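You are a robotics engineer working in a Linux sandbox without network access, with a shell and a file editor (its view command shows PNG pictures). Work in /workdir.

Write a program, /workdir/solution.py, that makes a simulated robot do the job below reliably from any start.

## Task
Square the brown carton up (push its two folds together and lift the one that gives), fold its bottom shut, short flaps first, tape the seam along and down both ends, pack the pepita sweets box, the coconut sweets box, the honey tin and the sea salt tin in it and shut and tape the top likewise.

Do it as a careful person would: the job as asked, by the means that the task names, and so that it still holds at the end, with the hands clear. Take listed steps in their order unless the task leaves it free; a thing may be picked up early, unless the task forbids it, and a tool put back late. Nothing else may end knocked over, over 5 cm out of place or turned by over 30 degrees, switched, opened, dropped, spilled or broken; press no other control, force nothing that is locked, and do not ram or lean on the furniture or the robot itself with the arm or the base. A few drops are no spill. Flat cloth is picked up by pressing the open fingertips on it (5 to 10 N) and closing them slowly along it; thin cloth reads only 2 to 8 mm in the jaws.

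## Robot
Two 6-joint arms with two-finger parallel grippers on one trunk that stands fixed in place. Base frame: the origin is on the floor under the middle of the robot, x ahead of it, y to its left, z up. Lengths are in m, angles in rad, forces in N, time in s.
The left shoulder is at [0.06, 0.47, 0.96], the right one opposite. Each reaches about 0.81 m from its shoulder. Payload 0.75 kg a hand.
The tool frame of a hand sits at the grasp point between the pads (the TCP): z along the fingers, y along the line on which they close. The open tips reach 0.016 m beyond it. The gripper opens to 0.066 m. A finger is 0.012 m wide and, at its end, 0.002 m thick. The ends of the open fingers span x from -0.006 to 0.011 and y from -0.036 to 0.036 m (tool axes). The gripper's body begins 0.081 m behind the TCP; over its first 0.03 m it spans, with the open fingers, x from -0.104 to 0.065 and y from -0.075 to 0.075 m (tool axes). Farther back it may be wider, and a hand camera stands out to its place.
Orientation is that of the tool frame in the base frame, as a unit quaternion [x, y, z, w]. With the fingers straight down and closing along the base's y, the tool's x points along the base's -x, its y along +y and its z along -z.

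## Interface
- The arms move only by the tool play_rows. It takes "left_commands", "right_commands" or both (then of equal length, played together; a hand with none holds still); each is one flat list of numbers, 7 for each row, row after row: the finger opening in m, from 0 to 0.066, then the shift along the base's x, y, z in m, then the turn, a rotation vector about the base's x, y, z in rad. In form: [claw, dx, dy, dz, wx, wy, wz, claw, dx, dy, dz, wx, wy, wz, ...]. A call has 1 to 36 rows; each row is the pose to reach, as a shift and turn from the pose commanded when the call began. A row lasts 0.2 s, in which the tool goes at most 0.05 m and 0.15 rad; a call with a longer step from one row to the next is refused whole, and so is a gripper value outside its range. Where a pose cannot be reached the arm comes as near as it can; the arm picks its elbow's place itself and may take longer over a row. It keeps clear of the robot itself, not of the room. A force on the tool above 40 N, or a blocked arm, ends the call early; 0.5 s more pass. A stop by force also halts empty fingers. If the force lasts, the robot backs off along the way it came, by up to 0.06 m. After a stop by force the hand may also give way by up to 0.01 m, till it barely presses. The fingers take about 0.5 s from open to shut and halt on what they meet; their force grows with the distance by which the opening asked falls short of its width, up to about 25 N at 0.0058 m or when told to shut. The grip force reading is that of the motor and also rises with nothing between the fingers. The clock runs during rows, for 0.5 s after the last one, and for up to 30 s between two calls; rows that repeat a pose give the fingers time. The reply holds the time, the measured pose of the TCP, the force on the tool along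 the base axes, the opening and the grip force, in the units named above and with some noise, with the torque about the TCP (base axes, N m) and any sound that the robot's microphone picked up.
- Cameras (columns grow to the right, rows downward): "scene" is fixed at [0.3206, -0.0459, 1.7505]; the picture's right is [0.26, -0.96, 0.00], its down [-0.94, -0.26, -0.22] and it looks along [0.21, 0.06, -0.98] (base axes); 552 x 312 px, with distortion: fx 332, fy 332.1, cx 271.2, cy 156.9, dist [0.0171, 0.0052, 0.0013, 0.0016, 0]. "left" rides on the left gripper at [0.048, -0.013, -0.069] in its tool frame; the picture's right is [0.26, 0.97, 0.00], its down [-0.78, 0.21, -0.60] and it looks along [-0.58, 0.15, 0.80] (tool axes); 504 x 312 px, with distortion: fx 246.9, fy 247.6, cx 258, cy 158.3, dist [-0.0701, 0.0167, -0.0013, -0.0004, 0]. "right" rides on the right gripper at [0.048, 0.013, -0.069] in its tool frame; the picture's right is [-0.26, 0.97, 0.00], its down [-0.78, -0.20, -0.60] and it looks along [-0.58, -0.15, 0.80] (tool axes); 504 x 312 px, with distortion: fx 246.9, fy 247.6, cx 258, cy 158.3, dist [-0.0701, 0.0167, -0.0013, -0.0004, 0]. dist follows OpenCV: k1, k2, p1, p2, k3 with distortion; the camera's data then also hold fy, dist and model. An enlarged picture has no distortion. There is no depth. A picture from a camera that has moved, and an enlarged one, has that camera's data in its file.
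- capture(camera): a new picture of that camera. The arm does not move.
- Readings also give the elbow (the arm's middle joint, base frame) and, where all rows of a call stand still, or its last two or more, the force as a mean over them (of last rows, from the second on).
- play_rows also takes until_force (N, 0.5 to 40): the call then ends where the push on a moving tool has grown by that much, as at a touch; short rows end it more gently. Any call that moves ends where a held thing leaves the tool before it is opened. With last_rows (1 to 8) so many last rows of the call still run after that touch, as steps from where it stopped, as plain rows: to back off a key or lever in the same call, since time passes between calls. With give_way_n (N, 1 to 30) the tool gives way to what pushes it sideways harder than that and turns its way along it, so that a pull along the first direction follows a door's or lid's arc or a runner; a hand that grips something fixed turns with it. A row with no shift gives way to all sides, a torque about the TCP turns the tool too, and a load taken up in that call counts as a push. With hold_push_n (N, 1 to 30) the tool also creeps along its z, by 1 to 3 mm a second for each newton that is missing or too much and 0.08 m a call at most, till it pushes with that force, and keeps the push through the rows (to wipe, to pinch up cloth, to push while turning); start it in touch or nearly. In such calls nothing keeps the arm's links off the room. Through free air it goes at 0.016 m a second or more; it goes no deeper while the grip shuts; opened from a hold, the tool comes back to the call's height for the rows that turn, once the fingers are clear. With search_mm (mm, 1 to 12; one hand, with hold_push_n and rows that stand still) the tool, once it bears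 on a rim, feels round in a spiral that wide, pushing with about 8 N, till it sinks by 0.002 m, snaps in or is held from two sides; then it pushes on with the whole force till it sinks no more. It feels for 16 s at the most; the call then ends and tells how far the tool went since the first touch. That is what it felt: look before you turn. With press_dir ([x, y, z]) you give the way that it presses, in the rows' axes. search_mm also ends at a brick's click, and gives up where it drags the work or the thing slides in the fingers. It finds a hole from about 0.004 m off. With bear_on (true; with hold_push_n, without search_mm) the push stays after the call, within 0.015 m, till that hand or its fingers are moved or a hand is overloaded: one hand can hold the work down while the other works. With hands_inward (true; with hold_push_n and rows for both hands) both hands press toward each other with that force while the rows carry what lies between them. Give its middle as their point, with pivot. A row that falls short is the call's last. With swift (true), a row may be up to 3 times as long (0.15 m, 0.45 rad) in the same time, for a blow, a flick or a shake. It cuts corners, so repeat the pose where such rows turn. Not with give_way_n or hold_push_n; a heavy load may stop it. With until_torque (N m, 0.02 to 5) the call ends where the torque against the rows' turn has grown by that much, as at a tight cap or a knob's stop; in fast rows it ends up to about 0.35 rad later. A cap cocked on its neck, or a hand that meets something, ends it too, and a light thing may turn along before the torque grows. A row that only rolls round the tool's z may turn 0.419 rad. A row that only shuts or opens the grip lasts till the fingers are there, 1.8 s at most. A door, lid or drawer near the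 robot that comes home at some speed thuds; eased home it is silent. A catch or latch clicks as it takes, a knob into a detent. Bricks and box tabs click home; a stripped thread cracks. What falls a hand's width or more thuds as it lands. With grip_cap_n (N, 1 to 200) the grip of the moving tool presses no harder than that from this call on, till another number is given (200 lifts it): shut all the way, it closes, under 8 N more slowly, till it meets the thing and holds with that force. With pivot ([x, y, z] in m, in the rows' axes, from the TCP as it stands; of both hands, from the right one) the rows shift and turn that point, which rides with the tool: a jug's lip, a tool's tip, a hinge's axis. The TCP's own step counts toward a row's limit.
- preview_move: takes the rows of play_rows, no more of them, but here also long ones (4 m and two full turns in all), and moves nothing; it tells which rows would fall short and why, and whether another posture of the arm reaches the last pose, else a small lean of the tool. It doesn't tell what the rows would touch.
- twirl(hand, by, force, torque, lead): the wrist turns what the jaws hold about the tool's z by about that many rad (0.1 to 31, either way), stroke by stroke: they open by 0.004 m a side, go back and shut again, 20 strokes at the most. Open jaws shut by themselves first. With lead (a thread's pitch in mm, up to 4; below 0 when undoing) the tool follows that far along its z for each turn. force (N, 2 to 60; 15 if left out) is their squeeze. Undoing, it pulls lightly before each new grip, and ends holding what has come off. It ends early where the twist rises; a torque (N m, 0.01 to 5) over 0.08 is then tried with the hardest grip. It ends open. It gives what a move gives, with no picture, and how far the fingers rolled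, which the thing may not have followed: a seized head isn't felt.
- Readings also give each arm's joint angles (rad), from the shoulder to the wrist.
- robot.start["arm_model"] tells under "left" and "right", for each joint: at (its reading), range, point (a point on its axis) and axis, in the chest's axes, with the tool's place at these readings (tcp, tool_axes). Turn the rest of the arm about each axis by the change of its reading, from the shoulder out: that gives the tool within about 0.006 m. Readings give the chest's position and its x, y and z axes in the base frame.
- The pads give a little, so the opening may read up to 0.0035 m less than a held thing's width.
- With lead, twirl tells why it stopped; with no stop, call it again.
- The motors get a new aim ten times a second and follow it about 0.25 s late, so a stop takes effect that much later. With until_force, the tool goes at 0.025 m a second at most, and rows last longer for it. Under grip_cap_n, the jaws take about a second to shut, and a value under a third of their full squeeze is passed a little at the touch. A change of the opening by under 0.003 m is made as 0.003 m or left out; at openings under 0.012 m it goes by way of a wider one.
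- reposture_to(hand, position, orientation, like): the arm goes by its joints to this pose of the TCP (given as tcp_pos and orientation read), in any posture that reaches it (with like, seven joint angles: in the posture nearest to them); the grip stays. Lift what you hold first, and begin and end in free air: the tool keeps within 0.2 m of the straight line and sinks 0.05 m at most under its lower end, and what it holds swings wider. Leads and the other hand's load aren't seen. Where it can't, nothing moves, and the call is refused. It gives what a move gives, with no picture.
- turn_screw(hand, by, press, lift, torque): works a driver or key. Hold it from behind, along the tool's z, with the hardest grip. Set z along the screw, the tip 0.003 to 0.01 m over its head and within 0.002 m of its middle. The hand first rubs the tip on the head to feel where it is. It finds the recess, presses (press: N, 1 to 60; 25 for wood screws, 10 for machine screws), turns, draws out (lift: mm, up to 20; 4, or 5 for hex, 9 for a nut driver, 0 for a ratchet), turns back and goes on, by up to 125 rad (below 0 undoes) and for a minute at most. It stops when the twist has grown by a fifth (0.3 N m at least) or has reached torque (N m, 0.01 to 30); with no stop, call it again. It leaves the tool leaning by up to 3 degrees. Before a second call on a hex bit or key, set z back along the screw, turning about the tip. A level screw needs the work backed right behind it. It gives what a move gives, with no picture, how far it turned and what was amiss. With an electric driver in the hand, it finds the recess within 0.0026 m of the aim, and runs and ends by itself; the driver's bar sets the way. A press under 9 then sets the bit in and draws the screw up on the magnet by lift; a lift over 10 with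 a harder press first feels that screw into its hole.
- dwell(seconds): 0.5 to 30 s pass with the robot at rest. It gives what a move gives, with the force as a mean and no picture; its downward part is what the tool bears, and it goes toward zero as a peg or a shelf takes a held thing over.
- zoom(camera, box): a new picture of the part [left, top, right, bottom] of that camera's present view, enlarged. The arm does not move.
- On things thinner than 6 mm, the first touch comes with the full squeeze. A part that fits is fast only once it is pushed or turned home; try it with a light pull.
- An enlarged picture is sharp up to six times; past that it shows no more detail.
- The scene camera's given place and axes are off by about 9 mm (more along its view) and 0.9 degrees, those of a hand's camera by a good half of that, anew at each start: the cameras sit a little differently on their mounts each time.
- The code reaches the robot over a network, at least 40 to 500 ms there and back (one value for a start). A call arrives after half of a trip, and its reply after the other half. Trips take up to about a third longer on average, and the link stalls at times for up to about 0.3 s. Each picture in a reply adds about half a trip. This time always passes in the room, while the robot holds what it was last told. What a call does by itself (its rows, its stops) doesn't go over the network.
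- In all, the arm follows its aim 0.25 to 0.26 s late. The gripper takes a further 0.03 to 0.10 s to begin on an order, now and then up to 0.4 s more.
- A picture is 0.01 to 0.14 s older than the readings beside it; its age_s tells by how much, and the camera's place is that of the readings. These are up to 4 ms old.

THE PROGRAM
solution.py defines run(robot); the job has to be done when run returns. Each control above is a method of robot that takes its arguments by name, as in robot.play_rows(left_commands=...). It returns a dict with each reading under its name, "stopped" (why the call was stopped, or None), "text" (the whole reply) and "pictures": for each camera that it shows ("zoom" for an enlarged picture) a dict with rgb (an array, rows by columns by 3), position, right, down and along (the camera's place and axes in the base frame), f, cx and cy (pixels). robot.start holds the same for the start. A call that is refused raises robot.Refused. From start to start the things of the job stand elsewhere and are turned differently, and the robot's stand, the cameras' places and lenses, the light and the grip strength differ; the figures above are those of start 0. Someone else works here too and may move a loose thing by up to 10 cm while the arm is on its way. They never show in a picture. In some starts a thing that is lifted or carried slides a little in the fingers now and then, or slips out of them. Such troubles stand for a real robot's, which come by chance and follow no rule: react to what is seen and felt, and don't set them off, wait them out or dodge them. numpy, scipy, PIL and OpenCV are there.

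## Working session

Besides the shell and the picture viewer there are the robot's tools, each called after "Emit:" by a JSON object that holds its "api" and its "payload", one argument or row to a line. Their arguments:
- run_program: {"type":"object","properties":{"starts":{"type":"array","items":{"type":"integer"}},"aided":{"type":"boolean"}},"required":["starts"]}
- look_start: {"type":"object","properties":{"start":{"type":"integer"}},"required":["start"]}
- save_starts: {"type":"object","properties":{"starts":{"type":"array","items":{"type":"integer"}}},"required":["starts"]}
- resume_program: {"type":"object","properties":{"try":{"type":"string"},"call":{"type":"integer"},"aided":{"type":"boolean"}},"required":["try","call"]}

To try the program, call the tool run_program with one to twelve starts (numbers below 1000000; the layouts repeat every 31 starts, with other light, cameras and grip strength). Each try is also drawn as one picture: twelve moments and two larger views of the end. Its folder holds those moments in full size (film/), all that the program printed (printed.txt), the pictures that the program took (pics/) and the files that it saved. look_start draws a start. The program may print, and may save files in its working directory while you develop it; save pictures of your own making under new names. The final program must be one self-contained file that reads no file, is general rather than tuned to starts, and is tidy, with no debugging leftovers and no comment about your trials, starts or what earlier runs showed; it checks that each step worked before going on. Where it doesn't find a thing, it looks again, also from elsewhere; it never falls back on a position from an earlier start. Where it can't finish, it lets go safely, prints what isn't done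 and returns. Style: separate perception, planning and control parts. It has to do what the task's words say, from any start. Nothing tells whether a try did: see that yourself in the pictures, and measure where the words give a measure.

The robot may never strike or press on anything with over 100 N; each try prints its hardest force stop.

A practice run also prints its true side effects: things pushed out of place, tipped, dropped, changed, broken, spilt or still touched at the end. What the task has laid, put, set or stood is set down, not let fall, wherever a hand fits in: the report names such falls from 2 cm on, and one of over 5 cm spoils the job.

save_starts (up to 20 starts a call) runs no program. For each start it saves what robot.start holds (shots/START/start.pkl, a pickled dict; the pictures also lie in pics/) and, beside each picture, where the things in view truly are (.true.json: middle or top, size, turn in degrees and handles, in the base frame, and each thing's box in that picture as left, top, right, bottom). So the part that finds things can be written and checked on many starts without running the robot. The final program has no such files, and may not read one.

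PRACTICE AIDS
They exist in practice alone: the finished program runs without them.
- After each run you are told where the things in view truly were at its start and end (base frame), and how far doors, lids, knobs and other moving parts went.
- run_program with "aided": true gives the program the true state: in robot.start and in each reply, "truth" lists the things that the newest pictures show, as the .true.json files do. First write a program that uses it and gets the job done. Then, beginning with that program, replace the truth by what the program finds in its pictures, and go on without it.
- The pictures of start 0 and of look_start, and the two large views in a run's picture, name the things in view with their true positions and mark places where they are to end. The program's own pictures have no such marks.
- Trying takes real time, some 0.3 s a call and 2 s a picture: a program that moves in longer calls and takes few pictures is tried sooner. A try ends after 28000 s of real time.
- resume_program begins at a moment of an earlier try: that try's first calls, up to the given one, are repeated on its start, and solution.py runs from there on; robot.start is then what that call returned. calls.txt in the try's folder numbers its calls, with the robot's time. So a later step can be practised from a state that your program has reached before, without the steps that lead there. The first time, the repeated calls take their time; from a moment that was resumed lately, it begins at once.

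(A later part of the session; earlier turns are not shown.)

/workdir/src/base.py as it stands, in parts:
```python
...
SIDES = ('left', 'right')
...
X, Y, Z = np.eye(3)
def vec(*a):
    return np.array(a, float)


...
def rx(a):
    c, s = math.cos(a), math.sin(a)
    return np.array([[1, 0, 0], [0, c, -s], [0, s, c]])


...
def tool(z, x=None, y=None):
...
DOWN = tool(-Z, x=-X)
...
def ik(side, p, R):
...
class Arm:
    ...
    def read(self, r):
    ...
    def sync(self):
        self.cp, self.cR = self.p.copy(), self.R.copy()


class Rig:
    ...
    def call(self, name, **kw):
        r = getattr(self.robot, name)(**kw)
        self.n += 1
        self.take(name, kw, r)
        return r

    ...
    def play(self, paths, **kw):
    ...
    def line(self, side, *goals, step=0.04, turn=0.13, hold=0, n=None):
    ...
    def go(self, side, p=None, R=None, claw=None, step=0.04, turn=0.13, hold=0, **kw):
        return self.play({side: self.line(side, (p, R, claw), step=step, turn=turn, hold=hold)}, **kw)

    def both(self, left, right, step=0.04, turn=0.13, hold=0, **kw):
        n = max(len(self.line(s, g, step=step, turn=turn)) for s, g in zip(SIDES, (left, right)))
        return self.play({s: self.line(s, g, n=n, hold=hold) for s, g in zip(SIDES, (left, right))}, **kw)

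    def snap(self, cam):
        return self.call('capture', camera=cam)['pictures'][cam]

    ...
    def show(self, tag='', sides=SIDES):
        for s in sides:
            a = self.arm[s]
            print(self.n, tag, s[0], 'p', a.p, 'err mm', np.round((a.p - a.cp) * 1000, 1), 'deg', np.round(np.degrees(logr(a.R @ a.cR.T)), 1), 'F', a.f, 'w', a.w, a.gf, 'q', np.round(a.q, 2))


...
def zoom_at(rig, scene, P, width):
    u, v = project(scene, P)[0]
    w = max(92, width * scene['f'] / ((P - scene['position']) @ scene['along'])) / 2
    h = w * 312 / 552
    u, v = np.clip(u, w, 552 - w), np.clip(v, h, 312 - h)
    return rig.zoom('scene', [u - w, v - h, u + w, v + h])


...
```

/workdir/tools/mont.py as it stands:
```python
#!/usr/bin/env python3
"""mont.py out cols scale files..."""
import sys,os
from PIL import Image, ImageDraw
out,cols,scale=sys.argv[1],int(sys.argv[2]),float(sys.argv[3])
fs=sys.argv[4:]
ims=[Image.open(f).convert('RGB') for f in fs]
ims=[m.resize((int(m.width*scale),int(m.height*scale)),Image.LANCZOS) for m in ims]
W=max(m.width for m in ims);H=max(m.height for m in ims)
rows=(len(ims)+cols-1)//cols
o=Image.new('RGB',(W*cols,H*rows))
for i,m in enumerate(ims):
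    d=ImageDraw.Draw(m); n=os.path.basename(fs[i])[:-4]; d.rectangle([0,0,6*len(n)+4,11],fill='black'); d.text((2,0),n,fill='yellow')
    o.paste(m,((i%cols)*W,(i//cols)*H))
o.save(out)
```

Emit:
{"api": "run_program", "payload": {
  "starts": [8],
  "aided": true
}}

```text
start 8: the program ran to its end; ended at 17 s after 17 calls; force stops 0; side effects: none; picture: runs/003_start8/film.png
truly, at the start (base frame, m): brown carton middle [0.44, -0.21, 0.732], turned -90.0 degrees; pepita sweets box middle [0.508, 0.177, 0.753], turned -106.0 degrees; brown carton inside top [0.395, -0.21, 0.803], turned -90.0 degrees; coconut sweets box middle [0.391, 0.096, 0.758], turned -98.0 degrees; honey tin middle [0.414, 0.198, 0.759], turned -102.0 degrees; sea salt tin middle [0.485, 0.075, 0.759], turned -102.0 degrees; brown carton back wall middle [0.44, -0.35, 0.741], turned to 178.0 degrees (shut 90.0, open 0.0); brown carton back top flap middle [0.526, -0.35, 0.741], turned to 0.0 degrees (shut 90.0, open 0.0); brown carton back bottom flap middle [0.354, -0.35, 0.741], turned to 0.0 degrees (shut 90.0, open 0.0); parts board middle [0.45, 0.139, 0.734], turned -102.0 degrees; brown carton left wall middle [0.44, -0.18, 0.738], turned to 2.0 degrees (shut 90.0, open 0.0); brown carton front top flap middle [0.526, -0.21, 0.732], turned to 0.0 degrees (shut 90.0, open 0.0); brown carton front bottom flap middle [0.354, -0.21, 0.732], turned to 0.0 degrees (shut 90.0, open 0.0); brown carton left top flap middle [0.522, -0.18, 0.738], turned to 0.0 degrees (shut 90.0, open 0.0); brown carton left bottom flap middle [0.358, -0.18, 0.738], turned to 0.0 degrees (shut 90.0, open 0.0); red tape gun middle [0.48, -0.59, 0.759], turned 0.0 degrees
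truly, at the end (base frame, m): brown carton middle [0.44, -0.21, 0.732], turned -90.0 degrees; pepita sweets box middle [0.508, 0.177, 0.753], turned -106.0 degrees; brown carton inside top [0.395, -0.21, 0.803], turned -90.0 degrees; coconut sweets box middle [0.391, 0.096, 0.758], turned -98.0 degrees; honey tin middle [0.414, 0.198, 0.759], turned -102.0 degrees; sea salt tin middle [0.485, 0.075, 0.759], turned -102.0 degrees; red tape gun middle [0.48, -0.59, 0.759], turned 0.0 degrees; brown carton back top flap middle [0.526, -0.35, 0.741], turned to 0.0 degrees (shut 90.0, open 0.0); brown carton back wall middle [0.44, -0.35, 0.741], turned to 178.0 degrees (shut 90.0, open 0.0); brown carton back bottom flap middle [0.354, -0.35, 0.741], turned to 0.0 degrees (shut 90.0, open 0.0); parts board middle [0.45, 0.139, 0.734], turned -102.0 degrees; brown carton front top flap middle [0.526, -0.21, 0.732], turned to 0.0 degrees (shut 90.0, open 0.0); brown carton left top flap middle [0.522, -0.18, 0.738], turned to 0.0 degrees (shut 90.0, open 0.0); brown carton left wall middle [0.44, -0.18, 0.738], turned to 2.0 degrees (shut 90.0, open 0.0); brown carton front bottom flap middle [0.354, -0.21, 0.732], turned to 0.0 degrees (shut 90.0, open 0.0); brown carton left bottom flap middle [0.358, -0.18, 0.738], turned to 0.0 degrees (shut 90.0, open 0.0)
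truly, parts that move: brown carton back wall turns from 90 (shut) to 0 (open) degrees: 178 at the start, 178 to 178 on the way, 178 at the end; brown carton back top flap turns from 90 (shut) to 0 (open) degrees: 0 at the start, 0 to 0 on the way, 0 at the end; brown carton back bottom flap turns from 90 (shut) to 0 (open) degrees: 0 at the start, 0 to 0 on the way, 0 at the end; brown carton left wall turns from 90 (shut) to 0 (open) degrees: 2 at the start, 2 to 2 on the way, 2 at the end; brown carton front top flap turns from 90 (shut) to 0 (open) degrees: 0 at the start, 0 to 0 on the way, 0 at the end; brown carton front bottom flap turns from 90 (shut) to 0 (open) degrees: 0 at the start, 0 to 0 on the way, 0 at the end; brown carton left top flap turns from 90 (shut) to 0 (open) degrees: 0 at the start, 0 to 0 on the way, 0 at the end; brown carton left bottom flap turns from 90 (shut) to 0 (open) degrees: 0 at the start, 0 to 0 on the way, 0 at the end
3  r p [ 0.52   -0.5415  0.9452] err mm [-8.4 21.   3.3] deg [ 0.6 -3.2 -0.7] F [-4.   0.4 -0.8] w 0.0659 0.0 q [-0.13  0.91  0.61 -0.07  2.19 -0.15]
6  r p [ 0.5239 -0.5428  0.9373] err mm [-84.5  33.2  84.4] deg [ 0.4 -3.2 -0.5] F [-4.3  0.8 -0.5] w 0.0659 0.1 q [-0.13  0.94  0.58 -0.07  2.19 -0.15]
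9  r p [ 0.4747 -0.6458  0.8969] err mm [-85.3  37.2  86. ] deg [ 5.   1.7 -0.2] F [-2.8  0.9  0.1] w 0.0659 0.1 q [-0.61  0.65  1.27  0.48  1.62 -2.24]
12  r p [ 0.4382 -0.525   1.0497] err mm [-83.8  33.   86.2] deg [ 0.8 -3.4 -0.3] F [-2.7  0.7 -1.3] w 0.0659 0.1 q [-0.13  0.28  1.26 -0.03  1.9  -0.13]
15  r p [ 0.5134 -0.4652  0.8966] err mm [-86.6  31.8  85.7] deg [-4.5  1.2  0.3] F [-2.1 -1.1 -0.6] w 0.0659 0.0 q [ 0.26  0.52  1.5  -0.6   1.36  2.02]
```

```bash
cd /workdir; d=$(ls -d runs/* | tail -1); ls $d; tools/mont.py /tmp/a.png 3 1.1 $(ls $d/pics/*.png | grep -v 000_)
```

```text
calls.txt
film
film.png
log.pkl
pics
printed.txt
solution.py
```

View /tmp/a.png

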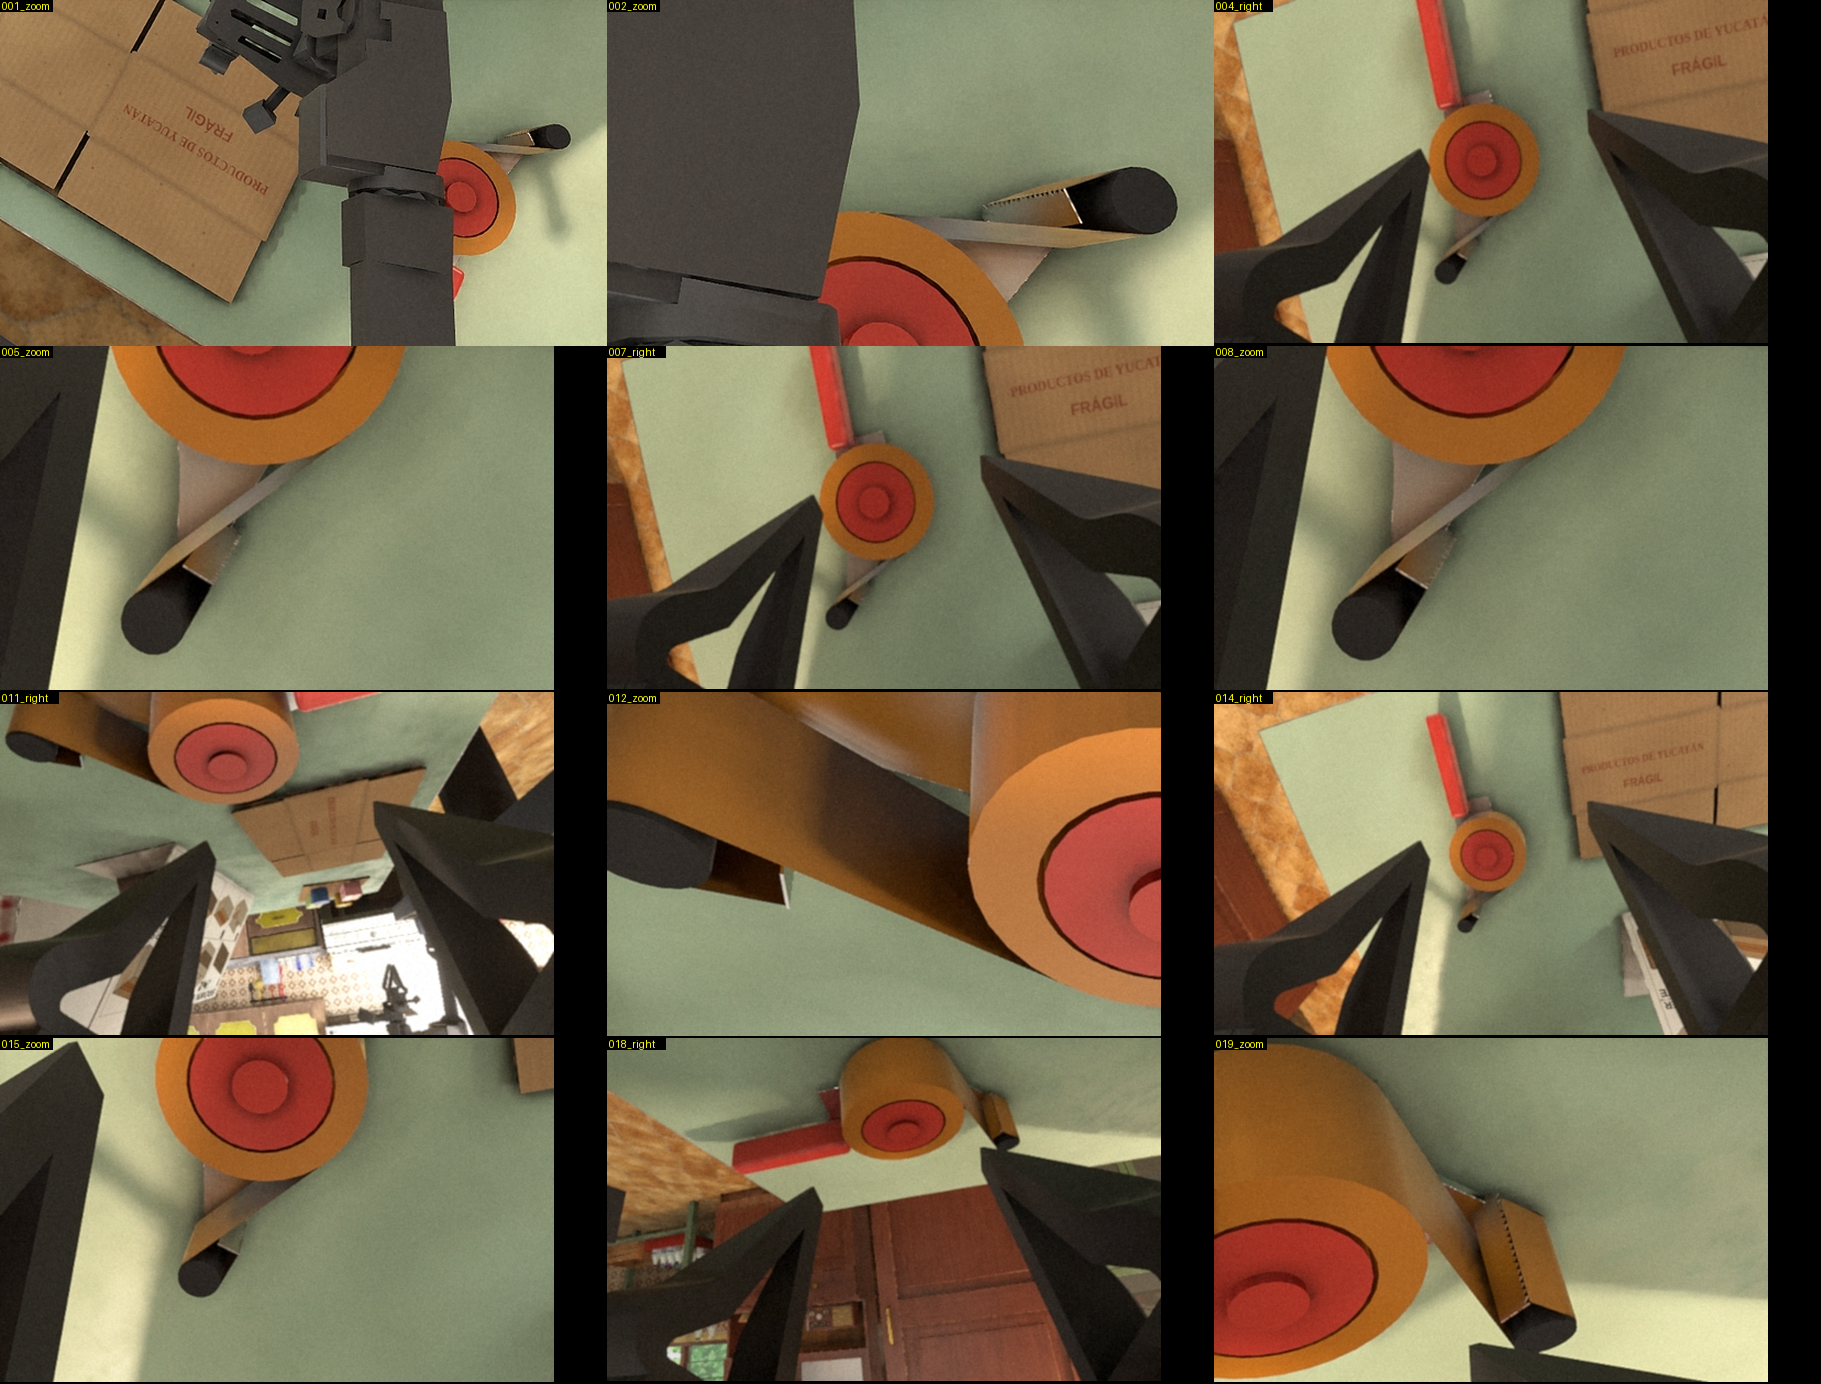

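```bash
cd /workdir
cat > exp/e2.py <<'E'

def main(rig):
    sc = rig.robot.start['pictures']['scene']
    c = np.array(rig.truth['brown carton']['centre'])
    RL = tool(vec(0.2, -0.68, -0.72), x=-Z)
    RR = tool(vec(0, 0.4, -0.9), x=-Y)
    pl = c + vec(0, 0.15, 0.04); pr = c + vec(0, -0.27, 0.04)
    print(ik('left', pl, RL), ik('right', pr, RR))
    rig.both((pl + Z * 0.1, RL, 0.0), (pr + Z * 0.1, RR, 0.05)); rig.show()
    rig.both((pl,), (pr,)); rig.show()
    rig.call('dwell', seconds=1); rig.show()
    for s in SIDES:
        a = rig.arm[s]
        for i in range(10):
            rig.go(s, a.cp - Z * 0.005); rig.show('', [s])
        for i in range(4):
            rig.go(s, a.cp + Z * 0.005); rig.show('', [s])
    zoom_at(rig, sc, c, 0.7)
    rig.snap('left'); rig.snap('right')
E
tools/mk exp/e2.py; cat > tools/last <<'E'
#!/bin/bash
# last [cols scale [from]]: montage of newest run's pictures
cd /workdir; d=$(ls -d runs/* | tail -1); tools/mont.py /tmp/a.png ${1:-3} ${2:-1} $(ls $d/pics/*.png | grep -v 000_ | tail -n ${3:-12}); echo $d; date
E
chmod +x tools/last
```

```text
(no output)
```

Emit:
{"api": "run_program", "payload": {
  "starts": [15],
  "aided": true
}}

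```text
start 15: the program ran to its end; ended at 35 s after 34 calls; force stops 1, the hardest at 41 N; side effects: none; picture: runs/004_start15/film.png
truly, at the start (base frame, m): brown carton middle [0.39, -0.21, 0.732], turned -90.0 degrees; pepita sweets box middle [0.404, 0.182, 0.753], turned -28.0 degrees; brown carton inside top [0.345, -0.21, 0.803], turned -90.0 degrees; coconut sweets box middle [0.461, 0.052, 0.758], turned -20.0 degrees; honey tin middle [0.365, 0.094, 0.759], turned -24.0 degrees; sea salt tin middle [0.5, 0.14, 0.759], turned -24.0 degrees; parts board middle [0.43, 0.118, 0.734], turned -24.0 degrees; brown carton back wall middle [0.39, -0.35, 0.741], turned to 178.0 degrees (shut 90.0, open 0.0); brown carton back top flap middle [0.476, -0.35, 0.741], turned to 0.0 degrees (shut 90.0, open 0.0); brown carton front top flap middle [0.476, -0.21, 0.732], turned to 0.0 degrees (shut 90.0, open 0.0); brown carton left wall middle [0.39, -0.18, 0.738], turned to 2.0 degrees (shut 90.0, open 0.0); brown carton left top flap middle [0.472, -0.18, 0.738], turned to 0.0 degrees (shut 90.0, open 0.0); brown carton back bottom flap middle [0.304, -0.35, 0.741], turned to 0.0 degrees (shut 90.0, open 0.0); brown carton front bottom flap middle [0.304, -0.21, 0.732], turned to 0.0 degrees (shut 90.0, open 0.0); brown carton left bottom flap middle [0.308, -0.18, 0.738], turned to 0.0 degrees (shut 90.0, open 0.0); carton leaflet middle [0.72, -0.18, 0.863], turned -90.0 degrees
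truly, at the end (base frame, m): brown carton middle [0.39, -0.21, 0.732], turned -90.0 degrees; pepita sweets box middle [0.404, 0.182, 0.753], turned -28.0 degrees; brown carton inside top [0.345, -0.21, 0.803], turned -90.0 degrees; coconut sweets box middle [0.461, 0.052, 0.758], turned -20.0 degrees; honey tin middle [0.365, 0.094, 0.759], turned -24.0 degrees; sea salt tin middle [0.5, 0.14, 0.759], turned -24.0 degrees; brown carton right wall middle [0.39, -0.38, 0.734], turned to 2.0 degrees (shut 90.0, open 0.0); brown carton left wall middle [0.39, -0.18, 0.738], turned to 2.0 degrees (shut 90.0, open 0.0); red tape gun middle [0.429, -0.59, 0.759], turned 0.0 degrees; brown carton back wall middle [0.39, -0.35, 0.741], turned to 178.0 degrees (shut 90.0, open 0.0); brown carton right bottom flap middle [0.307, -0.38, 0.734], turned to -0.0 degrees (shut 90.0, open 0.0); brown carton right top flap middle [0.472, -0.38, 0.734], turned to -0.0 degrees (shut 90.0, open 0.0); brown carton left bottom flap middle [0.308, -0.18, 0.738], turned to 0.0 degrees (shut 90.0, open 0.0); brown carton left top flap middle [0.472, -0.18, 0.738], turned to 0.0 degrees (shut 90.0, open 0.0); brown carton back bottom flap middle [0.304, -0.35, 0.741], turned to 0.0 degrees (shut 90.0, open 0.0); brown carton back top flap middle [0.476, -0.35, 0.741], turned to 0.0 degrees (shut 90.0, open 0.0)
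truly, parts that move: brown carton back wall turns from 90 (shut) to 0 (open) degrees: 178 at the start, 178 to 178 on the way, 178 at the end; brown carton back top flap turns from 90 (shut) to 0 (open) degrees: 0 at the start, 0 to 0 on the way, 0 at the end; brown carton front top flap turns from 90 (shut) to 0 (open) degrees: 0 at the start, 0 to 0 on the way, 0 at the end; brown carton left wall turns from 90 (shut) to 0 (open) degrees: 2 at the start, 2 to 2 on the way, 2 at the end; brown carton left top flap turns from 90 (shut) to 0 (open) degrees: 0 at the start, 0 to 0 on the way, 0 at the end; brown carton back bottom flap turns from 90 (shut) to 0 (open) degrees: 0 at the start, 0 to 0 on the way, 0 at the end; brown carton front bottom flap turns from 90 (shut) to 0 (open) degrees: 0 at the start, 0 to 0 on the way, 0 at the end; brown carton left bottom flap turns from 90 (shut) to 0 (open) degrees: 0 at the start, 0 to 0 on the way, 0 at the end
-1.  -6.2 14.3] deg [-1.7  0.7 -1. ] F [ 1.5 -4.4  7.3] w 0.0 25.4 q [ 0.93  0.92  1.4   1.38  0.28 -1.62]
17  l p [ 0.3887 -0.0653  0.7512] err mm [-1.3 -5.3  9.2] deg [-1.3  0.7 -1. ] F [ 1.8 -4.4  5.1] w 0.0 25.7 q [ 0.93  0.92  1.4   1.35  0.28 -1.59]
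18  r p [ 0.3888 -0.4767  0.7736] err mm [-1.2  3.3  6.6] deg [1.2 1.3 0.3] F [-0.7 -0.6  1.1] w 0.0499 0.1 q [-0.27  0.44  2.12  0.59  0.82 -2.3 ]
19  r p [ 0.3887 -0.4767  0.7686] err mm [-1.3  3.3  6.6] deg [1.3 1.2 0.3] F [-0.8  0.   1. ] w 0.0499 0.1 q [-0.27  0.46  2.12  0.6   0.8  -2.31]
20  r p [ 0.3888 -0.4767  0.7629] err mm [-1.2  3.3  5.9] deg [1.3 1.2 0.3] F [-0.1  0.4  0.9] w 0.0499 0.1 q [-0.27  0.47  2.12  0.61  0.79 -2.33]
21  r p [ 0.3882 -0.4769  0.7576] err mm [-1.8  3.1  5.6] deg [1.2 1.2 0.6] F [-0.8  0.9  1.2] w 0.0499 0.0 q [-0.27  0.49  2.12  0.61  0.78 -2.34]
22  r p [ 0.3873 -0.4765  0.7529] err mm [-2.7  3.5  5.9] deg [1.4 1.3 0.3] F [-0.6  1.   0.8] w 0.0499 0.1 q [-0.27  0.5   2.12  0.62  0.77 -2.35]
23  r p [ 0.3866 -0.4765  0.7486] err mm [-3.4  3.5  6.6] deg [1.3 1.5 0.5] F [-0.8  1.   1. ] w 0.0499 0.0 q [-0.27  0.52  2.12  0.63  0.76 -2.36]
24  r p [ 0.3871 -0.4767  0.7481] err mm [-2.9  3.3 11.1] deg [1.6 1.1 0.5] F [-5.3  0.9 16.1] w 0.0493 0.1 q [-0.27  0.52  2.12  0.64  0.76 -2.37]
25  r p [ 0.388  -0.4769  0.748 ] err mm [-2.   3.1 16. ] deg [1.9 1.1 0.1] F [-7.4 -0.4 28.6] w 0.0509 3.3 q [-0.28  0.52  2.12  0.65  0.76 -2.38]
26 STOP stopped in row 1 (right hand): the force on the tool passed its limit at 41 N (the readings are from after the stop); the commanded pose is now the measured one
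26  r p [ 0.388  -0.4771  0.7482] err mm [0. 0. 0.] deg [0. 0. 0.] F [-0.8  0.4  5.7] w 0.0506 2.4 q [-0.28  0.52  2.12  0.65  0.77 -2.38]
27  r p [ 0.3881 -0.477   0.7483] err mm [0.1 0.1 5.1] deg [ 0.1 -0.2 -0.1] F [-5.6  0.1 13.1] w 0.0509 2.5 q [-0.28  0.52  2.12  0.65  0.77 -2.39]
28  r p [ 0.3879 -0.477   0.7483] err mm [-0.1  0.1  0.1] deg [ 0.1 -0.1  0.1] F [-3.  -1.3  8.6] w 0.0506 2.2 q [-0.28  0.52  2.12  0.65  0.77 -2.39]
29  r p [ 0.387  -0.4774  0.7483] err mm [-1.  -0.3 -4.9] deg [-0.1  0.   0.2] F [ 1.1 -0.6 -2. ] w 0.0499 0.0 q [-0.28  0.52  2.12  0.65  0.77 -2.38]
30  r p [ 0.388  -0.4778  0.7531] err mm [ 0.  -0.7 -5.1] deg [-0.2  0.   0. ] F [ 1.7 -1.2 -1.4] w 0.0499 0.1 q [-0.28  0.51  2.12  0.64  0.78 -2.37]
31  r p [ 0.3888 -0.478   0.7588] err mm [ 0.8 -0.9 -4.4] deg [-0.2 -0.3 -0.2] F [ 2.3 -1.6 -1.7] w 0.0499 0.0 q [-0.28  0.49  2.12  0.63  0.78 -2.36]
```

```bash
cd /workdir; tools/last; cut -c1-110 runs/004*/printed.txt | head -24
```

```text
runs/004_start15
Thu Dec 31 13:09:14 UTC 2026
[array([ 0.9374,  0.8538,  1.4373,  1.1726,  0.2621, -1.4125]), array([ 0.9374,  0.8538,  1.4373, -1.969 , -0.
1  l p [ 0.3847 -0.0596  0.8738] err mm [-5.3  0.4  1.8] deg [ 0.1  1.2 -1.1] F [-1.2  0.3  1.3] w 0.0 26.1 q 
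1  r p [ 0.3875 -0.4767  0.8767] err mm [-2.5  3.3  4.7] deg [ 1.   1.2 -0.1] F [-0.9 -0.9 -0.2] w 0.0499 0.1 
2  l p [ 0.3854 -0.0615  0.7752] err mm [-4.6 -1.5  3.2] deg [-0.2  1.2 -1.2] F [-0.5  0.5  1.4] w 0.0 25.7 q 
2  r p [ 0.3913 -0.4773  0.78  ] err mm [1.3 2.7 8. ] deg [1.1 0.9 0.2] F [1.  0.3 0.9] w 0.0499 0.1 q [-0.27 
3  l p [ 0.3854 -0.0613  0.7738] err mm [-4.6 -1.3  1.8] deg [-0.3  1.4 -0.9] F [-0.6  0.5  0.6] w 0.0 25.4 q 
3  r p [ 0.3911 -0.4774  0.7787] err mm [1.1 2.6 6.7] deg [1.2 0.8 0.2] F [-0.7 -0.7  1.2] w 0.0499 0.0 q [-0.
4  l p [ 0.385  -0.0611  0.7696] err mm [-5.  -1.1  2.6] deg [-0.2  1.3 -1.1] F [0.3 1.2 1.8] w 0.0 25.9 q [ 0
5  l p [ 0.3847 -0.0605  0.7651] err mm [-5.3 -0.5  3.1] deg [-0.2  1.3 -1.1] F [-0.8 -0.4  1.3] w 0.0 25.9 q 
6  l p [ 0.3837 -0.06    0.7593] err mm [-6.3  0.   2.3] deg [-0.1  1.5 -1.2] F [-0.7  0.4  1.5] w 0.0 25.8 q 
7  l p [ 0.383  -0.059   0.7525] err mm [-7.   1.   0.5] deg [ 0.2  1.7 -1.2] F [-1.2  2.1  1.8] w 0.0 26.0 q 
8  l p [ 0.3837 -0.0594  0.751 ] err mm [-6.3  0.6  4. ] deg [-0.2  1.5 -1.4] F [-2.8  2.7  5.6] w 0.0 25.6 q 
9  l p [ 0.3847 -0.0603  0.7512] err mm [-5.3 -0.3  9.2] deg [-0.7  1.3 -1.2] F [-4.6  7.  11.2] w 0.0 25.3 q 
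10  l p [ 0.386  -0.062   0.7514] err mm [-4.  -2.  14.4] deg [-1.1  1.2 -1.2] F [-6.7 10.2 15.9] w 0.0 26.0 q
11  l p [ 0.3869 -0.063   0.751 ] err mm [-3.1 -3.  19. ] deg [-1.5  1.  -1.2] F [-7.7 13.4 18.7] w 0.0 25.9 q
12  l p [ 0.3882 -0.0647  0.751 ] err mm [-1.8 -4.7 24. ] deg [-1.9  0.7 -1.2] F [-9.6 16.4 22.9] w 0.0 25.5 q
13  l p [ 0.3892 -0.0661  0.7511] err mm [-0.8 -6.1 29.1] deg [-2.4  0.5 -1.3] F [-10.1  18.3  25.4] w 0.0 25.
14  l p [ 0.3893 -0.0663  0.7511] err mm [-0.7 -6.3 24.1] deg [-2.2  0.5 -1.3] F [-9.5 12.  21.6] w 0.0 25.7 q
15  l p [ 0.3892 -0.0662  0.7512] err mm [-0.8 -6.2 19.2] deg [-2.1  0.6 -1.3] F [-3.8  4.2 14.4] w 0.0 25.4 q
16  l p [ 0.389  -0.0662  0.7513] err mm [-1.  -6.2 14.3] deg [-1.7  0.7 -1. ] F [ 1.5 -4.4  7.3] w 0.0 25.4 q
17  l p [ 0.3887 -0.0653  0.7512] err mm [-1.3 -5.3  9.2] deg [-1.3  0.7 -1. ] F [ 1.8 -4.4  5.1] w 0.0 25.7 q
18  r p [ 0.3888 -0.4767  0.7736] err mm [-1.2  3.3  6.6] deg [1.2 1.3 0.3] F [-0.7 -0.6  1.1] w 0.0499 0.1 q 
19  r p [ 0.3887 -0.4767  0.7686] err mm [-1.3  3.3  6.6] deg [1.3 1.2 0.3] F [-0.8  0.   1. ] w 0.0499 0.1 q 
20  r p [ 0.3888 -0.4767  0.7629] err mm [-1.2  3.3  5.9] deg [1.3 1.2 0.3] F [-0.1  0.4  0.9] w 0.0499 0.1 q 
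```

View /tmp/a.png

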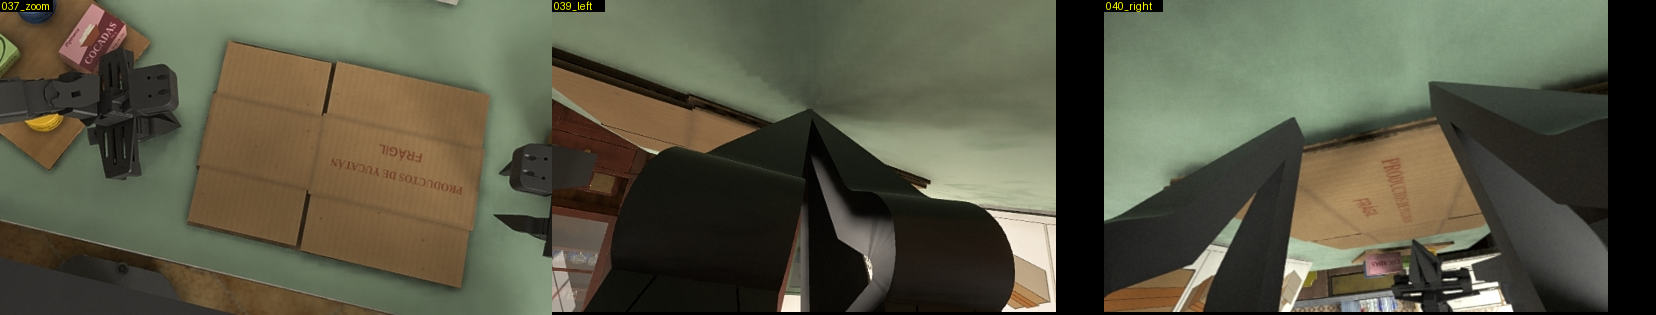

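```bash
cd /workdir; python3 - <<'E'
s=open('src/base.py').read()
s=s.replace('''    def snap(self, cam):''','''    def repose(self, side, p, R, like=None):
        kw = {} if like is None else {'like': [float(v) for v in np.insert(like, 2, 0)]}
        r = self.call('reposture_to', hand=side, position=[float(v) for v in p], orientation=[float(v) for v in Rot.from_matrix(R).as_quat()], **kw)
        a = self.arm[side]
        a.cp, a.cR = np.array(p, float), R
        self.log[-1][side + '_cmd'] = (a.claw, a.cp, a.cR)
        if r['stopped']:
            print('STOP', r['stopped']); a.sync()

    def settle(self, goals, rounds=2, tol=0.0015):
        for _ in range(rounds):
            paths = {}
            for s, (p, R) in goals.items():
                a = self.arm[s]
                if np.linalg.norm(p - a.p) > tol:
                    paths[s] = self.line(s, (a.cp + p - a.p, R @ a.R.T @ a.cR))
            if not paths:
                return
            self.play(paths)

    def state(self, tag=''):
        T = {t['name'].replace('brown carton ', ''): t for t in self.last.get('truth', [])}
        txt = ' '.join(''.join(w[0] for w in n.replace('back', 'K').split()).upper() + '=%d' % t['now'] for n, t in sorted(T.items()) if 'now' in t)
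        c = T.get('brown carton')
        print(self.n, tag, txt, (c['centre'], c['yaw'], c['tilt']) if c else '')

    def snap(self, cam):''')
open('src/base.py','w').write(s)
E
cat > exp/e3.py <<'E'

def main(rig):
    sc = rig.robot.start['pictures']['scene']
    c = np.array(rig.truth['brown carton']['centre']); c[2] = 0.73
    for s in SIDES: rig.repose(s, rig.arm[s].p + Z * 0.01, DOWN)
    rig.show()
    RL = tool(vec(0.0, -0.72, -0.70), x=-Z)
    RR = tool(vec(0, 0.4, -0.9), x=-Y)
    pl = c + vec(0, 0.125, 0.021); pr = c + vec(0, -0.26, 0.021)
    rig.both((pl + Z * 0.1, RL, 0.05), (pr + Z * 0.1, RR, 0.05))
    rig.both((pl,), (pr,)); rig.show()
    rig.settle({'left': (pl, RL), 'right': (pr, RR)}); rig.show()
    for i in range(4):
        rig.go('right', rig.R.cp + Y * 0.006); print(rig.L.f, rig.R.f, rig.R.p); rig.state()
    zoom_at(rig, sc, c, 0.7); rig.state()
    p0 = rig.R.cp.copy()
    for a in (10, 20, 35, 50, 65, 80, 90):
        t = math.radians(a)
        rig.go('right', p0 + 0.14 * vec(0, 1 - math.cos(t), math.sin(t)) - Z * 0.01 * math.sin(t), rx(-0.4 * min(1, a / 50)) @ RR)
        print(rig.L.f, rig.R.f, rig.R.p); rig.state(a)
        if a in (20, 50, 90): zoom_at(rig, sc, c, 0.7); rig.state()
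    rig.snap('left')
    rig.go('right', rig.R.cp + vec(0, -0.12, 0), step=0.01)
    zoom_at(rig, sc, c, 0.7); rig.state()
    rig.call('dwell', seconds=5)
    rig.snap('right'); rig.state()
E
tools/mk exp/e3.py
```

```text
(no output)
```

Emit:
{"api": "run_program", "payload": {
  "starts": [15],
  "aided": true
}}

```text
start 15: the program ran to its end; ended at 31 s after 26 calls; force stops 0; side effects: none; picture: runs/005_start15/film.png
truly, at the start (base frame, m): brown carton middle [0.39, -0.21, 0.732], turned -90.0 degrees; pepita sweets box middle [0.404, 0.182, 0.753], turned -28.0 degrees; brown carton inside top [0.345, -0.21, 0.803], turned -90.0 degrees; coconut sweets box middle [0.461, 0.052, 0.758], turned -20.0 degrees; honey tin middle [0.365, 0.094, 0.759], turned -24.0 degrees; sea salt tin middle [0.5, 0.14, 0.759], turned -24.0 degrees; parts board middle [0.43, 0.118, 0.734], turned -24.0 degrees; brown carton back wall middle [0.39, -0.35, 0.741], turned to 178.0 degrees (shut 90.0, open 0.0); brown carton back top flap middle [0.476, -0.35, 0.741], turned to 0.0 degrees (shut 90.0, open 0.0); brown carton front top flap middle [0.476, -0.21, 0.732], turned to 0.0 degrees (shut 90.0, open 0.0); brown carton left wall middle [0.39, -0.18, 0.738], turned to 2.0 degrees (shut 90.0, open 0.0); brown carton left top flap middle [0.472, -0.18, 0.738], turned to 0.0 degrees (shut 90.0, open 0.0); brown carton back bottom flap middle [0.304, -0.35, 0.741], turned to 0.0 degrees (shut 90.0, open 0.0); brown carton front bottom flap middle [0.304, -0.21, 0.732], turned to 0.0 degrees (shut 90.0, open 0.0); brown carton left bottom flap middle [0.308, -0.18, 0.738], turned to 0.0 degrees (shut 90.0, open 0.0); carton leaflet middle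 [0.72, -0.18, 0.863], turned -90.0 degrees
truly, at the end (base frame, m): brown carton middle [0.389, -0.203, 0.732], turned -89.0 degrees; pepita sweets box middle [0.404, 0.182, 0.753], turned -28.0 degrees; brown carton inside top [0.344, -0.203, 0.803], turned -89.0 degrees; coconut sweets box middle [0.461, 0.052, 0.758], turned -20.0 degrees; honey tin middle [0.365, 0.094, 0.759], turned -24.0 degrees; sea salt tin middle [0.5, 0.14, 0.759], turned -24.0 degrees; brown carton left wall middle [0.389, -0.172, 0.738], turned to 2.0 degrees (shut 90.0, open 0.0); brown carton left bottom flap middle [0.306, -0.173, 0.738], turned to 0.0 degrees (shut 90.0, open 0.0); brown carton left top flap middle [0.471, -0.172, 0.738], turned to 0.0 degrees (shut 90.0, open 0.0); brown carton front bottom flap middle [0.303, -0.203, 0.732], turned to 0.0 degrees (shut 90.0, open 0.0); brown carton front top flap middle [0.475, -0.202, 0.732], turned to 0.0 degrees (shut 90.0, open 0.0); brown carton right wall middle [0.391, -0.373, 0.734], turned to 2.0 degrees (shut 90.0, open 0.0); brown carton back wall middle [0.391, -0.342, 0.741], turned to 178.0 degrees (shut 90.0, open 0.0); brown carton right bottom flap middle [0.308, -0.373, 0.734], turned to -0.0 degrees (shut 90.0, open 0.0); brown carton right top flap middle [0.473, -0.372, 0.734], turned to -0.0 degrees (shut 90.0, open 0.0); brown carton back bottom flap middle [0.304, -0.343, 0.741], turned to 0.0 degrees (shut 90.0, open 0.0)
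truly, parts that move: brown carton back wall turns from 90 (shut) to 0 (open) degrees: 178 at the start, 178 to 178 on the way, 178 at the end; brown carton back top flap turns from 90 (shut) to 0 (open) degrees: 0 at the start, 0 to 0 on the way, 0 at the end; brown carton front top flap turns from 90 (shut) to 0 (open) degrees: 0 at the start, 0 to 0 on the way, 0 at the end; brown carton left wall turns from 90 (shut) to 0 (open) degrees: 2 at the start, 2 to 2 on the way, 2 at the end; brown carton left top flap turns from 90 (shut) to 0 (open) degrees: 0 at the start, 0 to 0 on the way, 0 at the end; brown carton back bottom flap turns from 90 (shut) to 0 (open) degrees: 0 at the start, 0 to 0 on the way, 0 at the end; brown carton front bottom flap turns from 90 (shut) to 0 (open) degrees: 0 at the start, 0 to 0 on the way, 0 at the end; brown carton left bottom flap turns from 90 (shut) to 0 (open) degrees: 0 at the start, 0 to 0 on the way, 0 at the end
 0.0 q [-0.23  0.5   2.14  0.63  0.73 -2.33]
6  l p [ 0.3897 -0.0876  0.7528] err mm [-3.1 -5.7  5.7] deg [-0.5 -0.2 -0.2] F [-3.3  1.2 10.2] w 0.0496 0.0 q [ 0.9   1.01  1.18  1.09  0.52 -1.54]
6  r p [ 0.3884 -0.4697  0.7492] err mm [-3.1  3.4 -4.2] deg [-0.   1.   0.1] F [ 0.   0.1 -0.9] w 0.0499 0.1 q [-0.24  0.5   2.14  0.64  0.72 -2.35]
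[-1.9  2.6  9.4] [ 0.9 -0.3  0.2] [ 0.3901 -0.4682  0.7492]
7  KBF=0 KTF=0 KW=178 FBF=0 FTF=0 LBF=0 LTF=0 LW=2 ([0.39, -0.21, 0.732], -90.0, 0)
[-2.7  2.5 10.4] [-0.2 -1.5  3.3] [ 0.3901 -0.4632  0.7486]
8  KBF=0 KTF=0 KW=178 FBF=0 FTF=0 LBF=0 LTF=0 LW=2 ([0.39, -0.21, 0.732], -90.0, 0)
[-3.   3.   9.9] [ 0.5 -5.2  4.9] [ 0.3902 -0.4634  0.7486]
9  KBF=0 KTF=0 KW=178 FBF=0 FTF=0 LBF=0 LTF=0 LW=2 ([0.39, -0.21, 0.732], -90.0, 0)
[-2.4  3.  11.3] [ 1.2 -0.4 -0.7] [ 0.389  -0.4518  0.7486]
10  KBF=0 KTF=0 KW=178 FBF=0 FTF=0 LBF=0 LTF=0 LW=2 ([0.389, -0.204, 0.732], -89.0, 0)
11  KBF=0 KTF=0 KW=178 FBF=0 FTF=0 LBF=0 LTF=0 LW=2 ([0.389, -0.203, 0.732], -89.0, 0)
[-3.3  5.  11.5] [ 1.6 -0.4 -1.3] [ 0.3889 -0.4475  0.7679]
12 10 KBF=0 KTF=0 KW=178 FBF=0 FTF=0 LBF=0 LTF=0 LW=2 ([0.389, -0.203, 0.732], -89.0, 0)
[-4.2  4.1 13.3] [ 0.9 -0.7 -1.2] [ 0.3883 -0.4415  0.7886]
13 20 KBF=0 KTF=0 KW=178 FBF=0 FTF=0 LBF=0 LTF=0 LW=2 ([0.389, -0.203, 0.732], -89.0, 0)
14  KBF=0 KTF=0 KW=178 FBF=0 FTF=0 LBF=0 LTF=0 LW=2 ([0.389, -0.203, 0.732], -89.0, 0)
[-3.1  3.5 12.5] [-0.9  0.6 -1.1] [ 0.3833 -0.4255  0.8165]
15 35 KBF=0 KTF=0 KW=178 FBF=0 FTF=0 LBF=0 LTF=0 LW=2 ([0.389, -0.203, 0.732], -89.0, 0)
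[-4.   4.5 11.2] [-1.  -0.2 -1.4] [ 0.3822 -0.4007  0.8399]
16 50 KBF=0 KTF=0 KW=178 FBF=0 FTF=0 LBF=0 LTF=0 LW=2 ([0.389, -0.203, 0.732], -89.0, 0)
17  KBF=0 KTF=0 KW=178 FBF=0 FTF=0 LBF=0 LTF=0 LW=2 ([0.389, -0.203, 0.732], -89.0, 0)
[-3.3  4.5 11.9] [-1.1  0.3 -1.5] [ 0.3837 -0.3718  0.8586]
18 65 KBF=0 KTF=0 KW=178 FBF=0 FTF=0 LBF=0 LTF=0 LW=2 ([0.389, -0.203, 0.732], -89.0, 0)
[-3.6  3.7 11.5] [-1.6 -0.9  0.3] [ 0.3859 -0.3371  0.8729]
19 80 KBF=0 KTF=0 KW=178 FBF=0 FTF=0 LBF=0 LTF=0 LW=2 ([0.389, -0.203, 0.732], -89.0, 0)
[-3.9  4.3 11.7] [-2.1 -0.7 -0.4] [ 0.3864 -0.3135  0.8771]
20 90 KBF=0 KTF=0 KW=178 FBF=0 FTF=0 LBF=0 LTF=0 LW=2 ([0.389, -0.203, 0.732], -89.0, 0)
21  KBF=0 KTF=0 KW=178 FBF=0 FTF=0 LBF=0 LTF=0 LW=2 ([0.389, -0.203, 0.732], -89.0, 0)
24  KBF=0 KTF=0 KW=178 FBF=0 FTF=0 LBF=0 LTF=0 LW=2 ([0.389, -0.203, 0.732], -89.0, 0)
26  KBF=0 KW=178 FBF=0 FTF=0 LBF=0 LTF=0 LW=2 RBF=0 RTF=0 RW=2 ([0.389, -0.203, 0.732], -89.0, 0)
```

```bash
cd /workdir; tools/last; head -8 runs/005*/printed.txt | cut -c1-150
```

```text
runs/005_start15
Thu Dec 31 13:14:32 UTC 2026
2  l p [0.348  0.0538 0.9518] err mm [ -0.7   0.8 -14.3] deg [ 1.4  0.9 -0.2] F [ 1.6 -2.6 -0.4] w 0.0659 0.1 q [0.96 0.57 1.09 0.   1.5  0.96]
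2  r p [ 0.4267 -0.2828  1.0059] err mm [ -0.5  -0.2 -10.1] deg [-0.5  1.   0.2] F [ 1.9  0.1 -0.2] w 0.0659 0.0 q [0.47 0.2  1.49 0.   1.47 0.47]
4  l p [ 0.3873 -0.0856  0.7532] err mm [-2.7 -0.6  2.2] deg [ 0.2  0.5 -0.1] F [-3.1  5.3  8.8] w 0.049 0.1 q [ 0.9   1.01  1.19  1.08  0.53 -1.52]
4  r p [ 0.3881 -0.468   0.7506] err mm [-1.9  2.  -0.4] deg [ 0.   0.8 -0.1] F [-0.7  1.1  0.2] w 0.0499 0.0 q [-0.23  0.5   2.14  0.63  0.73 -2.33]
6  l p [ 0.3897 -0.0876  0.7528] err mm [-3.1 -5.7  5.7] deg [-0.5 -0.2 -0.2] F [-3.3  1.2 10.2] w 0.0496 0.0 q [ 0.9   1.01  1.18  1.09  0.52 -1.54]
6  r p [ 0.3884 -0.4697  0.7492] err mm [-3.1  3.4 -4.2] deg [-0.   1.   0.1] F [ 0.   0.1 -0.9] w 0.0499 0.1 q [-0.24  0.5   2.14  0.64  0.72 -2.35]
[-1.9  2.6  9.4] [ 0.9 -0.3  0.2] [ 0.3901 -0.4682  0.7492]
7  KBF=0 KTF=0 KW=178 FBF=0 FTF=0 LBF=0 LTF=0 LW=2 ([0.39, -0.21, 0.732], -90.0, 0)
```

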